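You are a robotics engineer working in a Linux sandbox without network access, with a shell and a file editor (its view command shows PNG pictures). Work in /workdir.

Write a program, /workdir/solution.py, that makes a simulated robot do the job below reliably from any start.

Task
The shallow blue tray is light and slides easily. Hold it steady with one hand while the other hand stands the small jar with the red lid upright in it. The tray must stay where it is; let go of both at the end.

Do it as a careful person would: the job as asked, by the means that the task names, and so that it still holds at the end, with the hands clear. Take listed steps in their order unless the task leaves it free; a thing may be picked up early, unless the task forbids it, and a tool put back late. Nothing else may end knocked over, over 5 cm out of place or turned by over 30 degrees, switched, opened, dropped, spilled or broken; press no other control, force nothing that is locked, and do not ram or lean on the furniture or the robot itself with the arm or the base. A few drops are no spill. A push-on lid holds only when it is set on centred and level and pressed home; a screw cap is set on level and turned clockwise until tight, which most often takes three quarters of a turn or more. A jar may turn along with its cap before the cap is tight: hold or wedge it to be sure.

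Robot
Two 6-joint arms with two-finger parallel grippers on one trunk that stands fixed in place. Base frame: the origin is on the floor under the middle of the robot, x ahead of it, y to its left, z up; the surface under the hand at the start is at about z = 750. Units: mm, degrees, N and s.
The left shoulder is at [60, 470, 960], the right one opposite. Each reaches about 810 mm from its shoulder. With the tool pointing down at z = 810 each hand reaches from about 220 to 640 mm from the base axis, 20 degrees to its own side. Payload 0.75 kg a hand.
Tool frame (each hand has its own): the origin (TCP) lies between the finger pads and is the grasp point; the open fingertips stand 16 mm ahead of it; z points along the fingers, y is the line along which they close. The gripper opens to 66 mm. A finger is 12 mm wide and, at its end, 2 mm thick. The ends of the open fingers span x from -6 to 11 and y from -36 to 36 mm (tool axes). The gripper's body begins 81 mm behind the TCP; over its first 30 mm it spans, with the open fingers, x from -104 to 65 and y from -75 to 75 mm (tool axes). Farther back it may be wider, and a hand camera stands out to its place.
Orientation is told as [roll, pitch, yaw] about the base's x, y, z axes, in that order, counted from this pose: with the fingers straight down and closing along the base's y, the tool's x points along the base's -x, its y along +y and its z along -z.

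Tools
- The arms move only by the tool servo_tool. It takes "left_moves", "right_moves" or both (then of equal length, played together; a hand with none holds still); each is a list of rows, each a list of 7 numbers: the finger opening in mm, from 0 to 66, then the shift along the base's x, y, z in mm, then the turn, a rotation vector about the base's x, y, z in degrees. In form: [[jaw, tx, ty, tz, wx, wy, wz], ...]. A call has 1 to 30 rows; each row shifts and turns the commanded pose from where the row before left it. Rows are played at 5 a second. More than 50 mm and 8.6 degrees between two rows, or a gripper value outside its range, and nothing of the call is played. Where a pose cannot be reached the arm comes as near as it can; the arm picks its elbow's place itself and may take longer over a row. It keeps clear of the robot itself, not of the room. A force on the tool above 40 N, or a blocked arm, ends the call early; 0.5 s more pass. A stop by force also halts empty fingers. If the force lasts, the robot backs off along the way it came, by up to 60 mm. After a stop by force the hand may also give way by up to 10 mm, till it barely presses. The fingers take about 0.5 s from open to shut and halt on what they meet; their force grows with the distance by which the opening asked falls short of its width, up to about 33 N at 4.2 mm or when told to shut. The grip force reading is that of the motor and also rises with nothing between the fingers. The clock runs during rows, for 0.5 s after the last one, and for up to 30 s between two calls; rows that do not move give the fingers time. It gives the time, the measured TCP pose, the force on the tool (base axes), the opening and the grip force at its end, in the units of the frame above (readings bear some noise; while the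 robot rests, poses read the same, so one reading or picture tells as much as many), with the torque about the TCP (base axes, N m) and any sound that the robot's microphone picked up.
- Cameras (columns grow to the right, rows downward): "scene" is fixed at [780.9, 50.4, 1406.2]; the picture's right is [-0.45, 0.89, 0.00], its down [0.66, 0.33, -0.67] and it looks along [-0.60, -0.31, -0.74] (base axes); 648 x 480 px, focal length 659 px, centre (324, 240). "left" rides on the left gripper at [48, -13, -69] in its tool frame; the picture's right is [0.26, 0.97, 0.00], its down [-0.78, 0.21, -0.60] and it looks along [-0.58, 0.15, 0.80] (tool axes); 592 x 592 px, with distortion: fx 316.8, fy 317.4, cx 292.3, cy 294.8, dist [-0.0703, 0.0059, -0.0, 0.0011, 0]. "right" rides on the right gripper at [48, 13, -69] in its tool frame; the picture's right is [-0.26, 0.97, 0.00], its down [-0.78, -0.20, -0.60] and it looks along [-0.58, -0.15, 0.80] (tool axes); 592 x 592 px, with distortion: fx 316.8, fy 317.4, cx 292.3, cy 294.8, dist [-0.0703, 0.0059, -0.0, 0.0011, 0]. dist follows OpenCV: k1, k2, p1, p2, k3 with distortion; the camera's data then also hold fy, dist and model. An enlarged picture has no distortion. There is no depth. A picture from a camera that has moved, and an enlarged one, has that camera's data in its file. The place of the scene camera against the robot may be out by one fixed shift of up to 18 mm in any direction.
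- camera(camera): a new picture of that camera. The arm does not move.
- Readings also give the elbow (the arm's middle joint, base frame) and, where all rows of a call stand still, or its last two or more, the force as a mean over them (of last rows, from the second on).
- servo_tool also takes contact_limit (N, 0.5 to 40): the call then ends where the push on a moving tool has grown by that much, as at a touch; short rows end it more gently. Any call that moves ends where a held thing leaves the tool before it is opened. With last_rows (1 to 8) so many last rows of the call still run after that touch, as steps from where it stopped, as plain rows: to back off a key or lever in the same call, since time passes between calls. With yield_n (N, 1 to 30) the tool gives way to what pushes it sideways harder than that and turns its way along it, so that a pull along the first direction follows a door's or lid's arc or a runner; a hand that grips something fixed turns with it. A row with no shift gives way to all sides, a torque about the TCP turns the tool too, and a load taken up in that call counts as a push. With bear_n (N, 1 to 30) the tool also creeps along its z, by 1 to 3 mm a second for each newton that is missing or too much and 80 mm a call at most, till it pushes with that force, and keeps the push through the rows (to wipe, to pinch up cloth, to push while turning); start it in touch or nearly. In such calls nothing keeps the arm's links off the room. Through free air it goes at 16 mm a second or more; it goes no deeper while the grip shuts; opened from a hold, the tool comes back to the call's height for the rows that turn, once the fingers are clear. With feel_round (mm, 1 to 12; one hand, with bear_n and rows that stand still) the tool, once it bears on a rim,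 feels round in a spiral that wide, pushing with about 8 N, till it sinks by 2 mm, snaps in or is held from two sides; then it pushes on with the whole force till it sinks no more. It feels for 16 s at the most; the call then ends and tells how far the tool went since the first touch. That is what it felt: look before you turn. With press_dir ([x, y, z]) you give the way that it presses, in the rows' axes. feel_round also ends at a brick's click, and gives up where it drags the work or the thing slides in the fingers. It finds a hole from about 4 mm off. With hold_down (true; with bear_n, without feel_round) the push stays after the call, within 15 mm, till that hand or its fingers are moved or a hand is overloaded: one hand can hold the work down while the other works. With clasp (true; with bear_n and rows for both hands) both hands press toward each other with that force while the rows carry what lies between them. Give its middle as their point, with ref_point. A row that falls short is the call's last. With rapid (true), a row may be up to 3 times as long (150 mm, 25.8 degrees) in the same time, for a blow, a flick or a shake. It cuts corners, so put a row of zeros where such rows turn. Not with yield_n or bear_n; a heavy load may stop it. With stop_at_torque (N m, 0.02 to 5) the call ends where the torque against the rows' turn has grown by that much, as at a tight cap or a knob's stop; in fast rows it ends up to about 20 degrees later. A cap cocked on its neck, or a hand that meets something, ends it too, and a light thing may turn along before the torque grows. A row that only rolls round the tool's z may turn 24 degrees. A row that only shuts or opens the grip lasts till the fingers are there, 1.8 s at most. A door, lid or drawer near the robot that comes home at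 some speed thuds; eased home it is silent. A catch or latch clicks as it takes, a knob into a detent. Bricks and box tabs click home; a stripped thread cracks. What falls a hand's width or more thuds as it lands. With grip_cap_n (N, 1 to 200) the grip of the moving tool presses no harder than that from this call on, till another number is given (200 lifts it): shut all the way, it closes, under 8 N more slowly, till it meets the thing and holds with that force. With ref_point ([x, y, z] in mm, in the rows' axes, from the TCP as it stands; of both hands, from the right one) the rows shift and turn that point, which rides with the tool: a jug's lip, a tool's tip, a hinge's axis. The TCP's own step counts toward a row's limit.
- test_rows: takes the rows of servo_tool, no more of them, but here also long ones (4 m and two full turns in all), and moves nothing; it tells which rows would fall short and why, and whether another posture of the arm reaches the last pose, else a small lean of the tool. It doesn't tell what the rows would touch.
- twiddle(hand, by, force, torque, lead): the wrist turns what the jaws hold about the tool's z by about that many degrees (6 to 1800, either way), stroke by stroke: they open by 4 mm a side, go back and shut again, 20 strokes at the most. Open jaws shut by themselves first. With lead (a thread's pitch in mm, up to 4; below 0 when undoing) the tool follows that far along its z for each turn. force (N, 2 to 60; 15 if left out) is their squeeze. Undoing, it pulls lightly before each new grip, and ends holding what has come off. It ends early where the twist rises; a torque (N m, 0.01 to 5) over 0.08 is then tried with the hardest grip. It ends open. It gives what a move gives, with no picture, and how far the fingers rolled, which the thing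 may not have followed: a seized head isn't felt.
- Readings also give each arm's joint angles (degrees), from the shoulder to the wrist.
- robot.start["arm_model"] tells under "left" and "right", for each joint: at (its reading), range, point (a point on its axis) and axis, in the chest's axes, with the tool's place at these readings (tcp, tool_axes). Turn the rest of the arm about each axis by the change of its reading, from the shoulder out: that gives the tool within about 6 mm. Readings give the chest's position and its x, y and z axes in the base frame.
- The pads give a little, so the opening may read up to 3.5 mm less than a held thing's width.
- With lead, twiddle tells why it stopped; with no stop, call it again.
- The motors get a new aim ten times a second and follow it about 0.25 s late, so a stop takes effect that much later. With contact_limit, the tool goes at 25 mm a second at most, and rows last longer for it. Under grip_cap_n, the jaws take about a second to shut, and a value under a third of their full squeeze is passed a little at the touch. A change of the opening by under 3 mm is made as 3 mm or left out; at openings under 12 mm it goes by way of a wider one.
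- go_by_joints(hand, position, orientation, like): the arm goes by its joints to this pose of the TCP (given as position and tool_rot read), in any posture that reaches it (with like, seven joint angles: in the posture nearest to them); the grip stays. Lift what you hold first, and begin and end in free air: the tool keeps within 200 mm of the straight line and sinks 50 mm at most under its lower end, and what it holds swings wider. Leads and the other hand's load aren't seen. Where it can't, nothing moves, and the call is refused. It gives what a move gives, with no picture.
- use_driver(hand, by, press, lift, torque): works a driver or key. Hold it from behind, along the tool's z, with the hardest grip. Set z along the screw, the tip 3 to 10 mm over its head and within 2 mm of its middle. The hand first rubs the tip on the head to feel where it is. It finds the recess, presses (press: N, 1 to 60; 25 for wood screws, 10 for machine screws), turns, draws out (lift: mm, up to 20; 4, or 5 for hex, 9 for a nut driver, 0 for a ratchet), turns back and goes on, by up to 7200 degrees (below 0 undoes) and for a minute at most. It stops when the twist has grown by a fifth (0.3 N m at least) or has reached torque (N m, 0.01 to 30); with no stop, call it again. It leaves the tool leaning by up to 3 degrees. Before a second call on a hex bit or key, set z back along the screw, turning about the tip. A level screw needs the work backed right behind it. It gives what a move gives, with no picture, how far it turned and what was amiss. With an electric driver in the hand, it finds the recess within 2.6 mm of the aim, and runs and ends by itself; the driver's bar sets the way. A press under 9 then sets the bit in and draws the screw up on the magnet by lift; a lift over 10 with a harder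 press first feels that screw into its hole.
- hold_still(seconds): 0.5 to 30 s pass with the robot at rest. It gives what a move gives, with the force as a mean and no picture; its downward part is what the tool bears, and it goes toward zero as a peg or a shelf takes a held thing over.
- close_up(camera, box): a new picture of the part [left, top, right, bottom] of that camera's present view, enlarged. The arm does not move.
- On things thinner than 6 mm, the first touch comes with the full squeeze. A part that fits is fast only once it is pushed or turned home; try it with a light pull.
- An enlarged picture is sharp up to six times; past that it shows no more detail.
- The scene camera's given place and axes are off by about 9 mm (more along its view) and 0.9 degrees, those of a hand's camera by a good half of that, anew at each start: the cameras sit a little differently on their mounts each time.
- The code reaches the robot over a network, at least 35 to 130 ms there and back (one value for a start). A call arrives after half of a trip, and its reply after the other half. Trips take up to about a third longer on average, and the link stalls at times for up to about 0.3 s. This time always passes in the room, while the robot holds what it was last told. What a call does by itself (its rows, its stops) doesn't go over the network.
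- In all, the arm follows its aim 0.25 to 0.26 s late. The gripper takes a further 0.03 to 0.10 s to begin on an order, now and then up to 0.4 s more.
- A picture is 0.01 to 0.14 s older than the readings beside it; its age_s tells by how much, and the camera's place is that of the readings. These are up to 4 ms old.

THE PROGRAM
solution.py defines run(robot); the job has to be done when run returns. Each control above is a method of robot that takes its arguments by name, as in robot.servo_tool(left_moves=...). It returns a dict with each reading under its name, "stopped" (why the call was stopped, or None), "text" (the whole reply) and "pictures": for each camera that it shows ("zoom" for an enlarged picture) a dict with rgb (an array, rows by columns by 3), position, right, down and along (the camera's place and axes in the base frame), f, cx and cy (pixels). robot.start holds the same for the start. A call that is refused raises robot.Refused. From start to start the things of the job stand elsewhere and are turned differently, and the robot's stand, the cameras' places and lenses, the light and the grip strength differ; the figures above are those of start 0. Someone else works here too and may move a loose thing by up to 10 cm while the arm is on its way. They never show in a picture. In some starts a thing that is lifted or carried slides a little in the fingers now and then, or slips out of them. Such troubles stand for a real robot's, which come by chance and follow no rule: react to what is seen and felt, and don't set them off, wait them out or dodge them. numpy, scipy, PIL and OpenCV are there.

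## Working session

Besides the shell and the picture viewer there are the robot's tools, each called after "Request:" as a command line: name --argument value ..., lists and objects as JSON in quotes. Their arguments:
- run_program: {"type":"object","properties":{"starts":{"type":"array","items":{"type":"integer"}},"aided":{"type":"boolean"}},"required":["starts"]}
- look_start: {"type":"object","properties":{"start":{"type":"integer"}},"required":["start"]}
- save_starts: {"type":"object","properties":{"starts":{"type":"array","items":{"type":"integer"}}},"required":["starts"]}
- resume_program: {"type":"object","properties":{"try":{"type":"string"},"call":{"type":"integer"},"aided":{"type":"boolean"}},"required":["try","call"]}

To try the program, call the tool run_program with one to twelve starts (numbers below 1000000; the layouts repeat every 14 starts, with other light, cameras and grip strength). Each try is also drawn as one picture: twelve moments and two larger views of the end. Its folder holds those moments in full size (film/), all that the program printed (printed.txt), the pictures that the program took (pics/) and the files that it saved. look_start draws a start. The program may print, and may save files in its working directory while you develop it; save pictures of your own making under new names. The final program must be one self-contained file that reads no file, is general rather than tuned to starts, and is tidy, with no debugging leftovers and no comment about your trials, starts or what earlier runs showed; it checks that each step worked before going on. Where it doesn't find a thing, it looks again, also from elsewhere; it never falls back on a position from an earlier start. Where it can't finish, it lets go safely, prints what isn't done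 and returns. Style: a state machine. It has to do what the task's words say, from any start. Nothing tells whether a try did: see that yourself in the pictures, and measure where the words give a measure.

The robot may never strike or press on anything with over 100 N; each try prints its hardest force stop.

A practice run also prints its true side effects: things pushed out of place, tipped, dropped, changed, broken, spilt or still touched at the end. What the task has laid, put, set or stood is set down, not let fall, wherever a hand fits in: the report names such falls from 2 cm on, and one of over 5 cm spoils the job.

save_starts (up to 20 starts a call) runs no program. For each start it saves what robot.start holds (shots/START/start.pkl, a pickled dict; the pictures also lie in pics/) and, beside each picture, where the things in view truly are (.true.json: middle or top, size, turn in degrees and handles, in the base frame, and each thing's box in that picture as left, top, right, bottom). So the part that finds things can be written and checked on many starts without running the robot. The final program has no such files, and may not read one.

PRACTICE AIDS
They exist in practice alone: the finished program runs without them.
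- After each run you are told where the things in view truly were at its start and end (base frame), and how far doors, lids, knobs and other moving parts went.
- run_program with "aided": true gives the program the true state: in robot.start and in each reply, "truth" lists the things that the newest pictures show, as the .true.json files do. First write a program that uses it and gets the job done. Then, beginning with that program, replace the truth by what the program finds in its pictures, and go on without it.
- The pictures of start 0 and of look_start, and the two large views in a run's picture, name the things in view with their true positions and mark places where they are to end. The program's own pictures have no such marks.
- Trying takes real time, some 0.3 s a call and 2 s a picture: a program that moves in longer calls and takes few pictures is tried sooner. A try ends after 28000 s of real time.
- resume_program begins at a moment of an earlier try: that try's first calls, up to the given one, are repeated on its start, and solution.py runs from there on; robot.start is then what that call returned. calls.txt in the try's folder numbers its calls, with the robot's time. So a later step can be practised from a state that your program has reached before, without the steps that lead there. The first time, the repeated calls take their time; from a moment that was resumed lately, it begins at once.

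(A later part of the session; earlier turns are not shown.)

```bash
cd /workdir; cat dev/p1.py
```

```text
"""Stand the red-lidded jar in the blue tray while the other hand holds the tray.

One hand pinches a wall of the tray, the other carries the jar by its body.  The
hands lean apart so that both fit over the tray.  The arms' readings are only roughly
true, so every grip is aimed with the hand's own camera, whose place on the hand is
found from the fingertips that it sees.  Units are mm, degrees and N; a pose is a
4 x 4 matrix in the base frame.
"""
import copy
import itertools
from collections import Counter
from contextlib import suppress
from dataclasses import dataclass
from enum import Enum, auto

import cv2
import numpy as np
from scipy.ndimage import map_coordinates
from scipy.spatial.distance import cdist
from scipy.spatial.transform import Rotation

# The things.  The origin of each lies under its middle, on its foot.
TABLE_Z = 750.0
TRAY_HALF = np.array([65.0, 45.0])
TRAY_HEIGHT = 34.0
TRAY_WALL = 2.0
JAR_RADIUS = 23.0
JAR_HEIGHT = 58.0
LID_RADIUS = 22.4
LID_HEIGHT = 11.0

# The robot.
JAW_OPEN = 66.0
FINGERTIP_Z = 16.0
UP = np.array([0.0, 0.0, 1.0])


# ---------------------------------------------------------------- geometry

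def pose(position=(0, 0, 0), axes=np.eye(3)):
    result = np.eye(4)
    result[:3, :3], result[:3, 3] = axes, position
    return result


def turn(vector):
    return Rotation.from_rotvec(vector, degrees=True).as_matrix()


def turn_between(start, end):
    return Rotation.from_matrix(end[:3, :3] @ start[:3, :3].T).as_rotvec(degrees=True)


def step_between(start, end):
    return np.r_[end[:3, 3] - start[:3, 3], turn_between(start, end)]


def apply(frame, points):
    return np.asarray(points) @ frame[:3, :3].T + frame[:3, 3]


def inverse(frame):
    return pose(-frame[:3, 3] @ frame[:3, :3], frame[:3, :3].T)


def shifted(frame, shift):
    return pose(frame[:3, 3] + shift, frame[:3, :3])


def unit(vectors):
    return vectors / np.maximum(np.linalg.norm(vectors, axis=-1, keepdims=True), 1e-9)


def on_table(place, yaw=0.0):
    return pose([place[0], place[1], TABLE_Z], turn([0, 0, yaw]))


def yaw_of(frame):
    return np.degrees(np.arctan2(frame[1, 0], frame[0, 0]))


def angle_between(a, b):
    return np.degrees(np.arccos(np.clip(np.sum(unit(a) * unit(b), axis=-1), -1, 1)))


def wrapped(angle, period=360.0):
    return (angle + period / 2) % period - period / 2


def aligning(a, b):
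    """The least turn that takes direction a to direction b."""
    return turn(unit(np.cross(a, b)) * angle_between(a, b))


def apart(a, b):
    """Level distance between two poses."""
    return np.linalg.norm(a[:2, 3] - b[:2, 3])


class Solid:
    """A convex body between two rings of corners.  Its base, the first ring, never shows."""

    def __init__(self, base, top):
        base, top = np.array(base, float), np.array(top, float)
        count = len(base)
        ring, following = np.arange(count), np.roll(np.arange(count), -1)
        self.middle = np.r_[base, top].mean(axis=0)
        self.radius = np.linalg.norm(np.r_[base, top] - self.middle, axis=1).max()
        anchors = np.r_[base, top[:1], base[:1]]
        normals = unit(np.r_[np.cross(base[following] - base, top - base), [UP, UP]])
        self.normals = normals * np.sign(np.sum(normals * (anchors - self.middle), 1))[:, None]
        self.offsets = np.sum(self.normals * anchors, axis=1)
        self.starts = np.r_[base, top, base]
        self.ends = np.r_[base[following], top[following], top]
        self.faces = np.array([np.r_[ring, ring, ring],
                               np.r_[[count + 1] * count, [count] * count, np.roll(ring, 1)]])
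        self.winding = np.sign(np.sum(np.cross(*self.normals[self.faces])
                                      * (self.ends - self.starts), axis=1))

    def outline(self, eye):
        """The edges that bound the body as seen from eye, and their planes' outward normals."""
        facing = np.append((self.normals @ eye > self.offsets)[:-1], 0)
        sense = (facing[self.faces[0]] - facing[self.faces[1]]) * self.winding
        starts, ends = self.starts[sense != 0] - eye, self.ends[sense != 0] - eye
        return starts, ends, unit(np.cross(starts, ends)) * sense[sense != 0, None]

    def struck(self, frame, eye, rays, margin):
        """Which rays meet the body when it is grown by the angle margin (radians)."""
        eye = apply(inverse(frame), eye)
        heights = self.normals @ eye - self.offsets - margin * np.linalg.norm(eye - self.middle)
        closing = 1e-12 - rays @ frame[:3, :3] @ self.normals.T
        entries = np.where(closing > 0, heights / closing, 0)
        leaving = np.where(closing > 0, np.inf, heights / closing).min(axis=1)
        entry = entries[:, :-1].max(axis=1)
        return (entry < leaving) & (entry >= entries[:, -1])


def rectangle(x0, x1, y0, y1, z):
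    return [[x0, y0, z], [x1, y0, z], [x1, y1, z], [x0, y1, z]]


def circle(radius, z):
    angles = np.linspace(0, 2 * np.pi, 36, endpoint=False)
    return np.c_[radius * np.cos(angles), radius * np.sin(angles), np.full(len(angles), z)]


TRAY = Solid(*(rectangle(-TRAY_HALF[0], TRAY_HALF[0], -TRAY_HALF[1], TRAY_HALF[1], z)
               for z in (0, TRAY_HEIGHT)))
JAR = Solid(circle(JAR_RADIUS, 0), circle(JAR_RADIUS, JAR_HEIGHT))
LID = Solid(circle(LID_RADIUS, JAR_HEIGHT - LID_HEIGHT), circle(LID_RADIUS, JAR_HEIGHT - 0.5))


def finger_solids(opening):
    """Both fingers in the tool frame, slightly oversize."""
    half = opening / 2
    return [Solid(rectangle(-2, 9.3, side * (half - 0.6), side * (half + 2.6), FINGERTIP_Z + 0.5),
                  rectangle(-25, 26, side * (half + 5), side * (half + 30), -48))
            for side in (1, -1)]


def finger_edges(opening):
    """Points on the fingers' outline in the tool frame, and directions that lead off it."""
    half = opening / 2
    back = np.array([8.64, half + 1.9, FINGERTIP_Z]) \
        + np.linspace(2, 24, 12)[:, None] * [0.208, 0.43, -1]
    tip = np.array([8.64, half, FINGERTIP_Z]) + np.linspace(2, 8, 5)[:, None] * [-1, 0, 0]
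    front = np.array([-1.15, half, FINGERTIP_Z]) \
        + np.linspace(2, 45, 14)[:, None] * [-0.352, 0.097, -1]
    points = np.r_[back, tip, front]
    along = np.concatenate([np.gradient(edge, axis=0) for edge in (back, -tip, -front)])
    return np.r_[points, points * [1, -1, 1]], np.r_[along, -along * [1, -1, 1]]


# ---------------------------------------------------------------- seeing

BLEACHED = 225      # a pixel this bright in all channels has no colour to tell


class View:
    """A picture, its camera's pose, and the known bodies that hide parts of it."""

    def __init__(self, picture, camera=None):
        self.rgb = cv2.GaussianBlur(np.asarray(picture["rgb"], np.float32), (0, 0), 0.8)
        self.camera = camera_pose(picture) if camera is None else camera
        self.eye = self.camera[:3, 3]
        self.focal = picture["f"]
        self.matrix = np.array([[picture["f"], 0, picture["cx"] - 0.5],
                                [0, picture.get("fy", picture["f"]), picture["cy"] - 0.5],
                                [0, 0, 1]])
        self.distortion = np.array(picture.get("dist", np.zeros(5)), float)
        self.covers = []
        # The given pose may be out by a tilt about the pivot.
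        self.pivot, self.tilt_doubt = self.eye, 0.5

    def behind(self, covers):
        """The same view with more bodies in the way."""
        view = copy.copy(self)
        view.covers = self.covers + covers
        return view

    def pixels(self, points):
        local = apply(inverse(self.camera), points)
        x, y = (local[..., axis] / np.maximum(local[..., 2], 1.0) for axis in (0, 1))
        k1, k2, p1, p2, k3 = self.distortion
        r2 = x * x + y * y
        gain = 1 + r2 * (k1 + r2 * (k2 + r2 * k3))
        bent = np.stack([x * gain + 2 * p1 * x * y + p2 * (r2 + 2 * x * x),
                         y * gain + p1 * (r2 + 2 * y * y) + 2 * p2 * x * y], axis=-1)
        return bent * np.diag(self.matrix)[:2] + self.matrix[:2, 2]

    def rays(self, pixels):
        flat = cv2.undistortPoints(np.array(pixels, float).reshape(-1, 1, 2),
                                   self.matrix, self.distortion)[:, 0]
        return unit(np.c_[flat, np.ones(len(flat))]) @ self.camera[:3, :3].T

    def meet_level(self, ray, z):
        return self.eye + ray * (z - self.eye[2]) / min(ray[2], -0.02)

    def covered(self, rays):
        hidden = np.zeros(len(rays), bool)
        for solid, frame in self.covers:
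            hidden |= solid.struck(frame, self.eye, rays, 3 / self.focal)
        return hidden

    def table_spread(self, place):
        """The covariance of the seen pose of a thing that rests on the table near place."""
        lever = np.radians(np.cross(np.eye(3), place - self.pivot))
        swing = np.c_[lever, np.eye(3)][:2] * self.tilt_doubt
        return np.diag([40, 40, 10, 0.5, 0.5, 30]) ** 2 + swing.T @ swing


def camera_pose(picture):
    axes = np.c_[picture["right"], picture["down"], picture["along"]]
    return pose(picture["position"], Rotation.from_matrix(axes).as_matrix())


def sample(image, pixels):
    return map_coordinates(image, [pixels[..., 1], pixels[..., 0]], order=1, mode="nearest")


def steepest_rise(image, pixels, normals, reach):
    """Where the image rises fastest along each normal, and by how much."""
    track = pixels[:, None] + np.arange(-reach, reach + 0.1, 0.25)[:, None] * normals[:, None]
    rise = sample(image, track + normals[:, None]) - sample(image, track - normals[:, None])
    return track[np.arange(len(pixels)), rise.argmax(axis=1)], rise.max(axis=1)


def find_mount(picture, opening, nominal):
    """The hand camera's pose in the tool frame, and the share of the fingers' outline found."""
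    view = View(picture, nominal)
    light = view.rgb.max(axis=2)
    points, along = finger_edges(opening)

    def outline(error):
        view.camera = pose(nominal[:3, 3] + error[:3], turn(error[3:]) @ nominal[:3, :3])
        pixels = view.pixels(points)
        return pixels, unit(view.pixels(points + 0.1 * along) - pixels)[:, ::-1] * [1, -1]

    shifts = np.array(list(itertools.product(np.arange(-18, 18.1, 1.2), repeat=3)))
    normals = outline(np.zeros(6))[1]
    pixels, shade = view.pixels(points - shifts[:, None]), np.log(light + 60)
    contrast = sample(shade, pixels + 4 * normals) - sample(shade, pixels - 4 * normals)
    error = np.r_[shifts[np.clip(contrast, -0.6, 0.6).mean(axis=1).argmax()], 0, 0, 0]
    firmness = np.diag(0.5 / np.array([5, 5, 5, 0.35, 0.35, 0.35]))
    for reach in (10, 8, 6, 4, 3, 3):
        pixels, normals = outline(error)
        edge, rise = steepest_rise(light, pixels, normals, reach)
        miss = np.sum((edge - pixels) * normals, axis=1)
        weight = np.clip(rise / 15, 0, 1) / np.hypot(1, miss / (reach / 5))
        slope = np.transpose([np.sum((outline(error + nudge)[0] - pixels) * normals, axis=1)
                              for nudge in np.eye(6) * 0.01]) / 0.01
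        error += np.linalg.lstsq(np.r_[slope * weight[:, None], firmness],
                                 np.r_[miss * weight, -firmness @ error], rcond=None)[0]
    outline(error)
    return view.camera, np.mean((np.abs(miss) < 1.2) & (rise > 4))


@dataclass
class Patch:
    """A patch of one colour, as rays in the base frame."""
    mask: np.ndarray
    inside: np.ndarray
    border: np.ndarray
    outward: np.ndarray


def trace_patch(view, contour, excess):
    """The patch within a contour.  Borders made by glare, labels and covers are left out."""
    mask = cv2.drawContours(np.zeros(excess.shape, np.uint8), [contour], 0, 1, -1) > 0
    if np.percentile(excess[mask], 95) < 40:
        return None
    line = contour[:, 0].astype(float)
    tangents = unit(np.roll(line, -4, axis=0) - np.roll(line, 4, axis=0))
    stride = len(line) // 300 + 1
    line, tangents = line[::stride], tangents[::stride]
    hull = cv2.convexHull(contour)
    usable = np.array([cv2.pointPolygonTest(hull, tuple(point), True) < 9 for point in line])
    line = steepest_rise(-excess, line, tangents[:, ::-1] * [-1, 1], 3)[0]
    border = view.rays(line)
    outward = unit(np.cross(border, view.rays(line + tangents)))
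    usable &= np.all((line > 3) & (line < np.array(mask.shape[::-1]) - 4), axis=1)
    usable &= ~view.covered(border)
    if usable.sum() < 20:
        return None
    inside = np.argwhere(mask)[:, ::-1]
    return Patch(mask, view.rays(inside[::len(inside) // 400 + 1]), border[usable], outward[usable])


def colour_patches(view, colour):
    """Patches of red or blue, taken strictly, as usual, and with what glare has bleached."""
    red, green, blue = np.moveaxis(view.rgb, 2, 0)
    own, other = (blue, red) if colour == "blue" else (red, np.maximum(green, blue))
    excess = own - other
    purity = excess / (own + other + 30)
    usual = ((purity > 0.16) | (excess > 55)) & (excess > 14)
    patches = []
    for mask in (usual & (purity > 0.27), usual, usual | ((own > 200) & (excess > 12))):
        mask = cv2.morphologyEx(mask.astype(np.uint8), cv2.MORPH_OPEN, np.ones((3, 3), np.uint8))
        mask = cv2.morphologyEx(mask, cv2.MORPH_CLOSE, np.ones((7, 7), np.uint8))
        contours = cv2.findContours(mask, cv2.RETR_EXTERNAL, cv2.CHAIN_APPROX_NONE)[0]
        patches += [trace_patch(view, contour, excess)
                    for contour in contours if cv2.contourArea(contour) > 120]
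    return [patch for patch in patches if patch]


@dataclass
class Sighting:
    """A body's pose, and how well the picture bears it out."""
    frame: np.ndarray
    matched: float      # share of the patch's border that lies on the body's outline
    filled: float       # share of the body's uncovered image that the patch fills
    contained: float    # share of the patch that lies within the body's image
    doubt: float        # spread of the position, mm

    @property
    def quality(self):
        return self.matched * self.filled * self.contained


def nearest_edges(patch, starts, ends, planes):
    """For each border point the nearest edge that faces its way, and whether there is one."""
    first, chord = unit(starts), unit(ends) - unit(starts)
    share = np.sum((patch.border[:, None] - first) * chord, axis=2) / np.sum(chord ** 2, axis=1)
    nearest = unit(first + np.clip(share, 0, 1)[..., None] * chord)
    agrees = patch.outward @ planes.T > 0.85
    closeness = np.where(agrees, np.sum(nearest * patch.border[:, None], axis=2), -1)
    return closeness.argmax(axis=1), agrees.any(axis=1)


def fit_outline(view, patch, solid, guess, spread):
    """Move the body from the guess, within its spread, until it fits the patch's border."""
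    frame, moved, firmness = guess, np.zeros(6), np.linalg.inv(spread)
    distance = np.linalg.norm(apply(guess, solid.middle) - view.eye)
    size = view.focal * solid.radius / max(distance, solid.radius)
    for tolerance in np.r_[np.geomspace(max(size / 3, 4), 1, 9), 1, 1]:
        starts, ends, planes = (part @ frame[:3, :3].T
                                for part in solid.outline(apply(inverse(frame), view.eye)))
        if len(planes) == 0:
            return None
        edge, paired = nearest_edges(patch, starts, ends, planes)
        start, span, normal = starts[edge], (ends - starts)[edge], planes[edge]
        miss = np.sum(patch.border * normal, axis=1) * view.focal
        across = np.cross(patch.border, normal)
        share = -np.sum(start * across, axis=1) / (np.sum(span * across, axis=1) + 1e-9)
        point = start + np.clip(share, 0, 1)[:, None] * span
        middle = apply(frame, solid.middle)
        slope = np.c_[normal, np.radians(np.cross(point + view.eye - middle, normal))]
        slope *= (view.focal / np.linalg.norm(point, axis=1))[:, None]
        weight = paired / (1 + (miss / tolerance) ** 2) ** 2 / (3 * tolerance ** 2)
        certainty = slope.T @ (slope * weight[:, None]) + firmness
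        step = np.linalg.solve(certainty, slope.T @ (weight * miss) - firmness @ moved)
        moved += step
        frame = pose(middle + step[:3], turn(step[3:])) @ shifted(frame, -middle)
    if moved @ firmness @ moved > 25:
        return None
    stride = int(np.clip(size / 10, 3, 8))
    grid = np.mgrid[0:patch.mask.shape[1]:stride, 0:patch.mask.shape[0]:stride].reshape(2, -1).T
    rays = view.rays(grid)
    hits = np.linalg.norm(np.cross(rays, middle - view.eye), axis=1) < solid.radius
    hits &= view.rgb[grid[:, 1], grid[:, 0]].min(axis=1) < BLEACHED
    hits[hits] = solid.struck(frame, view.eye, rays[hits], -1 / view.focal)
    hits[hits] = ~view.covered(rays[hits])
    if hits.sum() < 10:
        return None
    return Sighting(frame, np.mean(paired & (np.abs(miss) < 1.2 + size / 150)),
                    patch.mask[grid[hits, 1], grid[hits, 0]].mean(),
                    solid.struck(frame, view.eye, patch.inside, 3 / view.focal).mean(),
                    np.sqrt(np.trace(np.linalg.inv(certainty)[:3, :3])))


def in_work_area(point):
    return 150 < point[0] < 760 and abs(point[1]) < 600


def best_sighting(sightings, least_quality, most_doubt=np.inf):
    good = [s for s in sightings if s and s.quality > least_quality and s.doubt < most_doubt]
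    return max(good, key=lambda s: s.quality, default=None)


def track(view, colour, solid, expected, errors):
    """A body whose pose is known to within errors: along, then about the base's axes."""
    spread = np.diag(errors) ** 2.0
    return best_sighting([fit_outline(view, patch, solid, expected, spread)
                          for patch in colour_patches(view, colour)
                          if solid.struck(expected, view.eye, patch.inside, 0.2).any()], 0.45)


def search(view, colour, solid, attitudes, most_doubt):
    """A body that rests anywhere on the table, about as in one of the attitudes."""
    sightings = []
    for patch in colour_patches(view, colour):
        centre = unit(patch.inside.mean(axis=0))
        for attitude in attitudes:
            middle = apply(attitude, solid.middle)
            place = view.meet_level(centre, middle[2])
            width = np.radians(angle_between(patch.inside, centre).max()) \
                * np.linalg.norm(place - view.eye)
            if in_work_area(place) and 0.4 < width / solid.radius < 2:
                sightings.append(fit_outline(view, patch, solid, shifted(attitude, place - middle),
                                             view.table_spread(place)))
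    return best_sighting(sightings, 0.62, most_doubt)


def find_jar(view, colour="red"):
    """An upright jar, by its lid."""
    return search(view, colour, LID, [on_table((0, 0))], 16)


def find_tray(view):
    """The tray, part of which the jar may hide."""
    if jar := find_jar(view):
        view = view.behind([(JAR, jar.frame)])
    return search(view, "blue", TRAY, [on_table((0, 0), yaw) for yaw in range(0, 180, 30)], 10)
```

```bash
cd /workdir; cat dev/p2.py
```

```text
# ---------------------------------------------------------------- planning

FINGERS_DOWN = np.diag([-1.0, 1.0, -1.0])
UPPER_ARM, FOREARM, HAND_LENGTH = 305.8, 300.0, 199.8
BENCH_EDGE = np.array([180.0, 828.0])       # x and z of the stand that bears the arms
PINCH_POINT = np.array([3.7, 0.0, 14.0])    # tool frame: the spot that pinches the tray's wall
PINCH_HEIGHT = 19.0
GRIP_POINT = np.array([3.0, 0.0, 3.0])      # tool frame: the spot on the jar's axis
GRIP_HEIGHT = 38.0
JAW_OFF_WALL = 16.0
JAW_OFF_JAR = 62.0
CARRY_HEIGHT = 42.0                 # of the jar's foot
CROSSING_HEIGHT = 60.0              # clears the wall even if the jar slides in the fingers
APPROACH_HEIGHT = 95.0              # of a hand over its grip
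CLEAR_Z = TABLE_Z + 120.0           # a hand this high passes over the things
HOLD_LEANS = (-30, -20, -10, 0, 10, 20, 30, 38, 45)
CARRY_LEANS = (-25, -15, 0, 10, 20, 30, 38, 45, 50, 55)


def tool_axes(yaw, lean, roll=0.0):
    """The fingers point toward the heading yaw, lean degrees up from straight down."""
    angles = np.stack(np.broadcast_arrays(yaw, roll, np.negative(lean)), axis=-1)
    return Rotation.from_euler("ZXY", angles, degrees=True).as_matrix() @ FINGERS_DOWN


def tool_pose(spot, place, yaw, lean):
    """The tool's pose that brings its spot to place."""
    axes = tool_axes(yaw, lean)
    return pose(place - axes @ spot, axes)


def strain(value, easy, limit):
    """A cost that grows from 0 at easy to 1 at limit, and forbids what lies beyond."""
    share = np.maximum((value - easy) / (limit - easy), 0)
    return np.where(share > 1, np.inf, share ** 2)


class Arm:
    """The shape of one arm.  An argument named tools is a stack of tool poses."""

    FINGER_BALLS = np.array([[3.7, 1, 11, 5], [3, 5, -2, 9], [2, 9, -18, 14],
                             [0, 14, -42, 23], [0, 16, -66, 22]])
    BODY_BALLS = np.array(
        [[x, y, -94, 18] for x in (-13, 13) for y in (-60, -30, 0, 30, 60)]
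        + [[x, y, z, 19] for x, z in ((-96, -110), (-78, -119)) for y in (-10, 10)]
        + [[-48, 0, -122, 20], [0, 0, -128, 30], [0, 0, -165, 35], [0, 0, -200, 42]])

    def __init__(self, side, shoulder):
        self.shoulder = shoulder
        self.outward = 1 if side == "left" else -1
        self.shunned = []               # tool poses at which a grip has failed

    def joints(self, tools):
        """The places of the elbow and the wrist, and the normal of the arm's plane."""
        wrist = tools[:, :3, 3] - HAND_LENGTH * tools[:, :3, 2]
        line = unit(wrist - self.shoulder)
        span = np.linalg.norm(wrist - self.shoulder, axis=1, keepdims=True)
        normal = unit(np.cross(UP, line))
        along = (span ** 2 + UPPER_ARM ** 2 - FOREARM ** 2) / (2 * span)
        rise = np.sqrt(np.maximum(UPPER_ARM ** 2 - along ** 2, 0))
        return self.shoulder + along * line + rise * np.cross(line, normal), wrist, normal

    def drive(self, tool):
        """The tool's step per degree of each joint, and the degrees by which each one trails."""
        elbow, wrist, normal = (part[0] for part in self.joints(tool[None]))
        forearm, fingers = unit(wrist - elbow), tool[:3, 2]
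        axes = np.array([UP, normal, normal, forearm, unit(np.cross(forearm, fingers)), fingers])
        levers = tool[:3, 3] - [self.shoulder, self.shoulder, elbow, wrist, wrist, wrist]
        stretch = np.linalg.norm((wrist - self.shoulder)[:2])
        return (np.c_[np.radians(np.cross(axes, levers)), axes].T,
                np.array([0.1, 0.0023 * stretch, 0.3, 0.12, 0.15, 0.15]))

    def effort(self, tools):
        """The cost of nearing a joint's limit, full stretch, a straight wrist or a failed grip."""
        elbow, wrist, normal = self.joints(tools)
        forearm, fingers = unit(wrist - elbow), tools[:, :3, 2]
        hinge = np.cross(forearm, fingers)
        bend = angle_between(forearm, fingers)
        unlike = [np.linalg.norm((tools - failed) * [2, 2, 2, 0.01], axis=(1, 2))
                  for failed in self.shunned]
        return (np.exp(-np.square(unlike)).sum(axis=0)
                + 2 * strain(np.linalg.norm(wrist - self.shoulder, axis=1), 555, 597)
                + strain(angle_between(elbow - self.shoulder, UP), 74, 80.5)
                + strain(bend, 32, 13) + strain(bend, 105, 122)
                + strain(angle_between(hinge, normal), 90, 150)
                + strain(angle_between(hinge, tools[:, :3, 1]), 115, 162))

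    def balls(self, tools, opening):
        """Balls (x, y, z, radius) that fill the hand and the forearm."""
        fingers = self.FINGER_BALLS + [0, opening / 2, 0, 0]
        local = np.r_[np.stack([fingers, fingers * [1, -1, 1, 1]], axis=1).reshape(-1, 4),
                      [[54, -14 * self.outward, -78, 13]], self.BODY_BALLS]
        centres = local[:, :3] @ tools[:, :3, :3].transpose(0, 2, 1) + tools[:, None, :3, 3]
        elbow, wrist, _ = self.joints(tools)
        shares = np.array([0.2, 0.4, 0.6, 0.8])[:, None]
        centres = np.concatenate([centres, wrist[:, None] + shares * (elbow - wrist)[:, None]], 1)
        radii = np.broadcast_to(np.r_[local[:, 3], 42, 38, 38, 38], centres.shape[:2])
        return np.dstack([centres, radii])

    def path(self, start, goal, shares):
        """Poses on a way that moves the wrist straight and doesn't overwind it."""
        ends = np.array([start, goal])
        wrists = self.joints(ends)[1]
        angles = Rotation.from_matrix(ends[:, :3, :3] @ FINGERS_DOWN).as_euler("ZXY", degrees=True)
        headings = np.degrees(np.arctan2(*(wrists - self.shoulder).T[1::-1]))
        angles[:, 0] = headings + wrapped(angles[:, 0] - headings)
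        if np.linalg.norm(turn_between(start, goal)) < 30:
            angles[1, 0] = angles[0, 0] + wrapped(angles[1, 0] - angles[0, 0])
        blend = np.c_[1 - shares, shares]
        yaw, roll, pitch = (blend @ angles).T
        return np.array([pose(wrist + HAND_LENGTH * axes[:, 2], axes)
                         for wrist, axes in zip(blend @ wrists, tool_axes(yaw, -pitch, roll))])

    def paced_path(self, start, goal, pace):
        """The poses after start, about pace mm apart and closer at both ends."""
        distance = np.linalg.norm(goal[:3, 3] - start[:3, 3])
        rough = self.path(start, goal, np.linspace(0, 1, 9))
        swing = sum(np.linalg.norm(turn_between(a, b)) for a, b in zip(rough, rough[1:]))
        count = int(np.ceil(max(distance / pace, swing / min(6.0, pace / 3), 1)))
        shares = np.arange(1, count + 1) / count
        return self.path(start, goal, shares - np.sin(2 * np.pi * shares) / 20)


def gap_to_balls(balls, others):
    gaps = cdist(balls[..., :3].reshape(-1, 3), others[:, :3]) - others[:, 3]
    return (gaps.min(axis=1).reshape(balls.shape[:2]) - balls[..., 3]).min(axis=1)


def gap_to_tray(balls, tray):
    local = apply(inverse(tray), balls[..., :3])
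    over = np.dstack([np.abs(local[..., :2]) - TRAY_HALF, local[..., 2] - TRAY_HEIGHT])
    return (np.linalg.norm(np.maximum(over, 0), axis=2) - balls[..., 3]).min(axis=1)


def gap_to_jar(balls, jar):
    local = apply(inverse(jar), balls[..., :3]) - JAR.middle
    over = np.dstack([np.linalg.norm(local[..., :2], axis=2) - JAR_RADIUS,
                      np.abs(local[..., 2]) - JAR_HEIGHT / 2])
    return (np.linalg.norm(np.maximum(over, 0), axis=2) - balls[..., 3]).min(axis=1)


def jar_balls(jars):
    centres = jars[:, None, :3, 3] + np.array([[12], [29], [48]]) * jars[:, None, :3, 2]
    return np.dstack([centres, np.full(centres.shape[:2], JAR_RADIUS + 1)])


def nearness(balls, jars, other_balls):
    """The cost of a hand and its jar nearing the other arm."""
    fingers, body = np.split(balls, [2 * len(Arm.FINGER_BALLS)], axis=1)
    return (2 * strain(gap_to_balls(body, other_balls), 45, 14)
            + 2 * strain(gap_to_balls(fingers, other_balls), 35, 11)
            + strain(gap_to_balls(jar_balls(jars), other_balls), 24, 4))


def crowding(balls, target, bystanders):
    """The cost of nearing the table, the stand, other jars, or the things behind the target."""
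    body = balls[:, 2 * len(Arm.FINGER_BALLS):]
    height = body[..., 2] - body[..., 3] - TABLE_Z
    behind = body[..., 0] + body[..., 3] - max(target[0, 3], 430)
    off_bench = (body[..., [0, 2]] - BENCH_EDGE).max(axis=2) - body[..., 3]
    cost = strain(height.min(axis=1), 35, 10) + strain(off_bench.min(axis=1), 35, 10)
    cost += strain(np.minimum(behind - 70, 100 - height).max(axis=1), 0, 30)
    for jar in bystanders:
        cost += 2 * strain(gap_to_jar(balls, jar), 35, 3)
    return cost


def way_cost(arm, stops, other_balls):
    """The cost of the worst pose on an open hand's way; it stays finite to allow a way out."""
    way = np.vstack([arm.path(start, end, np.linspace(0.1, 1, 12))
                     for start, end in zip(stops, stops[1:])])
    gaps = gap_to_balls(arm.balls(way, JAW_OPEN), other_balls)
    sag = min(stops[0][2, 3], stops[-1][2, 3], CLEAR_Z + 50) - way[:, 2, 3]
    costs = (np.minimum(arm.effort(way) / 3, 5) + np.maximum(40 - gaps, 0) ** 2 / 300
             + np.maximum(sag, 0) / 5)
    return costs.max() + np.linalg.norm(np.diff(way[:, :3, 3], axis=0), axis=1).sum() / 1000


def plan_retreat(arm, tool, other_balls):
    """Where to draw a hand that has let go: straight up, back along its fingers, or between."""
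    directions = [UP + share * (-tool[:3, 2] - UP) for share in (0, 0.5, 1)]
    goals = [shifted(tool, way * (CLEAR_Z - tool[2, 3]) / max(way[2], 0.4)) for way in directions]
    return min(goals, key=lambda goal: way_cost(arm, [tool, goal], other_balls))


def plan_route(arm, start, goal, other_balls):
    """The stops of a way to the goal that keeps off the other arm and within reach, or None."""
    ways = [[start, goal]]
    for share, aside, up in itertools.product((0.2, 0.5, 0.8), (0, 80, 160), (0, 80)):
        stop = shifted(arm.path(start, goal, np.array([share]))[0], [0, aside * arm.outward, up])
        hanging = pose(stop[:3, 3], aligning(stop[:3, 2], -UP) @ stop[:3, :3])
        ways += [[start, stop, goal], [start, hanging, goal]]
    costs = [way_cost(arm, way, other_balls) + (len(way) - 2) / 4 for way in ways]
    if min(costs) > 3 + way_cost(arm, [start, start], other_balls):
        return None
    return ways[np.argmin(costs)][1:]


def wall_pinches():
    """Tool poses in the tray's frame that pinch a wall, leaning along it, with their costs."""
    pinches, costs = [], []
    for axis, offsets in ((0, (-28, 0, 28)), (1, (-8, 8))):
        for offset, wall, flip, lean in itertools.product(offsets, (1, -1), (0, 180), HOLD_LEANS):
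            place = np.array([0, 0, PINCH_HEIGHT])
            place[axis], place[1 - axis] = offset, wall * (TRAY_HALF[1 - axis] - TRAY_WALL / 2)
            pinches.append(tool_pose(PINCH_POINT, place, 90 * axis + flip, lean))
            costs.append(0.5 * strain(abs(lean - 5), 20, 41))
    return np.array(pinches), np.array(costs)


def jar_seats():
    """Poses of the jar in the tray's frame, with costs that favour room to the walls."""
    places = list(itertools.product((-30, -22, -11, 0, 11, 22, 30), (-10, -5, 0, 5, 10)))
    spins = [turn([0, 0, yaw]) for yaw in range(0, 360, 10)]
    seats = np.array([pose([x, y, TRAY_WALL], spin) for x, y in places for spin in spins])
    room = TRAY_HALF - TRAY_WALL - JAR_RADIUS - np.abs(seats[:, :2, 3])
    return seats, 1.2 * strain(room, 21, 9).sum(axis=1) + 0.1 * np.abs(seats[:, 0, 3]) / 30


@dataclass
class Options:
    """Poses of the jar at one end of its way, with the hand's balls and the costs there."""
    jars: np.ndarray
    balls: np.ndarray
    costs: np.ndarray
    descent: float      # the hand comes straight down from so much higher

    def __post_init__(self):
        kept = np.argsort(self.costs)[:min(np.isfinite(self.costs).sum(), 400)]
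        self.jars, self.balls, self.costs = self.jars[kept], self.balls[kept], self.costs[kept]

    def beside(self, holder_balls):
        """The costs with the other hand in place."""
        swept = np.vstack([holder_balls - [0, 0, height, 0]
                           for height in np.linspace(0, self.descent, 3)])
        return self.costs + nearness(self.balls, self.jars, swept)


def seat_options(arm, grip, tray, bystanders):
    """Ways to stand the jar in the tray; grip is the tool's pose in the jar's frame."""
    seats, costs = jar_seats()
    jars = tray @ seats
    balls = arm.balls(jars @ grip, JAW_OFF_JAR)
    tips = np.abs(apply(inverse(tray), balls[:, :2, :3])[..., :2])
    costs += strain((TRAY_HALF - TRAY_WALL - tips).min(axis=(1, 2)), 16, 4)
    costs += strain(gap_to_tray(balls[:, 6:], tray), 12, -1)
    costs += arm.effort(jars @ grip) + crowding(balls, tray, bystanders)
    return Options(jars, balls, costs, CROSSING_HEIGHT)


def pick_options(arm, grip, jar, tray, bystanders):
    """Ways to take an upright jar."""
    jars = jar @ np.array([pose(axes=turn([0, 0, yaw])) for yaw in range(0, 360, 10)])
    balls = arm.balls(jars @ grip, JAW_OPEN)
    costs = arm.effort(jars @ grip) + crowding(balls, jar, bystanders)
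    costs += strain(gap_to_tray(balls, tray), 20, -3)
    return Options(jars, balls, costs, APPROACH_HEIGHT)


@dataclass
class Carry:
    """The tool's pose in the jar's frame, and the jar's pose when taken and when set down."""
    grip: np.ndarray
    pick: np.ndarray
    seat: np.ndarray
    cost: float


def carry_options(arm, jar, tray, bystanders):
    options = []
    for lean in CARRY_LEANS:
        grip = tool_pose(GRIP_POINT, GRIP_HEIGHT * UP, 0, lean)
        picks = pick_options(arm, grip, jar, tray, bystanders)
        picks.costs += 0.6 * strain(abs(lean - 10), 15, 46)
        seats = seat_options(arm, grip, tray, bystanders)
        if len(picks.jars) and len(seats.jars):
            options.append((grip, picks, seats))
    return options


def cheapest(plans, count):
    """The cheapest of the first count feasible plans, or None."""
    feasible = (plan for plan in plans if plan and np.isfinite(plan.cost))
    return min(itertools.islice(feasible, count), key=lambda plan: plan.cost, default=None)


def plan_carry(arm, options, holder_balls, bystanders):
    """The best way to carry the jar past the holding hand, or None."""
    def with_way(carry):
        pick, seat = carry.pick @ carry.grip, carry.seat @ carry.grip
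        lift = CROSSING_HEIGHT * UP
        way = arm.path(shifted(pick, lift), shifted(seat, lift), np.linspace(0, 1, 11))
        balls, jars = arm.balls(way, 2 * JAR_RADIUS), way @ inverse(carry.grip)
        loaded = np.hstack([balls, jar_balls(jars)])
        carry.cost += np.mean(arm.effort(way) + nearness(balls, jars, holder_balls)
                              + sum(strain(gap_to_jar(loaded, jar), 25, 3) for jar in bystanders))
        if np.isfinite(carry.cost):
            carry.cost += way_cost(arm, [seat, plan_retreat(arm, seat, holder_balls)], holder_balls)
        return carry

    carries = []
    for grip, picks, seats in options:
        swing = angle_between(picks.jars[:, None, :3, 1], seats.jars[None, :, :3, 1])
        costs = picks.beside(holder_balls)[:, None] + seats.beside(holder_balls) + (swing / 165) ** 2
        carries += [Carry(grip, picks.jars[p], seats.jars[s], costs[p, s])
                    for p, s in enumerate(costs.argmin(axis=1)) if np.isfinite(costs[p, s])]
    return cheapest(map(with_way, sorted(carries, key=lambda carry: carry.cost)), 6)


@dataclass
class Hold:
    """The holding tool's pose in the tray's frame."""
    pinch: np.ndarray
    cost: float


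def plan_hold(holder, carrier, tray, jar, bystanders):
    """The hold that leaves the best way to carry the jar, or None."""
    def with_carry(index):
        carry = plan_carry(carrier, options, balls[index], bystanders)
        return carry and Hold(pinches[index], costs[index] + carry.cost)

    pinches, costs = wall_pinches()
    tools = tray @ pinches
    spread = holder.balls(tools, JAW_OPEN)
    costs += holder.effort(tools) + crowding(spread, tray, [jar, *bystanders])
    costs += strain(gap_to_tray(spread[:, 2 * len(Arm.FINGER_BALLS):], tray), 20, 5)
    balls = holder.balls(tools, JAW_OFF_WALL)
    options = carry_options(carrier, jar, tray, bystanders)
    hopes = {index: costs[index] + min((picks.beside(balls[index]).min()
                                        + seats.beside(balls[index]).min()
                                        for _, picks, seats in options), default=np.inf)
             for index in np.flatnonzero(np.isfinite(costs))}
    return cheapest(map(with_carry, sorted(hopes, key=hopes.get)[:12]), 4)


def plan_look(arm, mount, target, other_balls):
    """A tool pose, well above the table, from which the camera sees target, or None."""
    tools = []
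    for yaw, lean, distance in itertools.product(range(-120, 121, 20), (-35, -20, -5, 10),
                                                 (280, 340, 400)):
        tools.append(tool_pose(apply(mount, distance * UP), np.r_[target[:2], TABLE_Z], yaw, lean))
    tools = np.array(tools)
    balls = arm.balls(tools, JAW_OPEN)
    costs = (arm.effort(tools) + strain(gap_to_balls(balls, other_balls), 90, 25)
             + strain(tools[:, 2, 3] - TABLE_Z, 190, 140)
             + np.linalg.norm(tools[:, :2, 3] - target[:2], axis=1) / 500
             + angle_between(tools[:, :3, 1], FINGERS_DOWN[1]) / 500)
    return tools[costs.argmin()] if np.isfinite(costs.min()) else None
```

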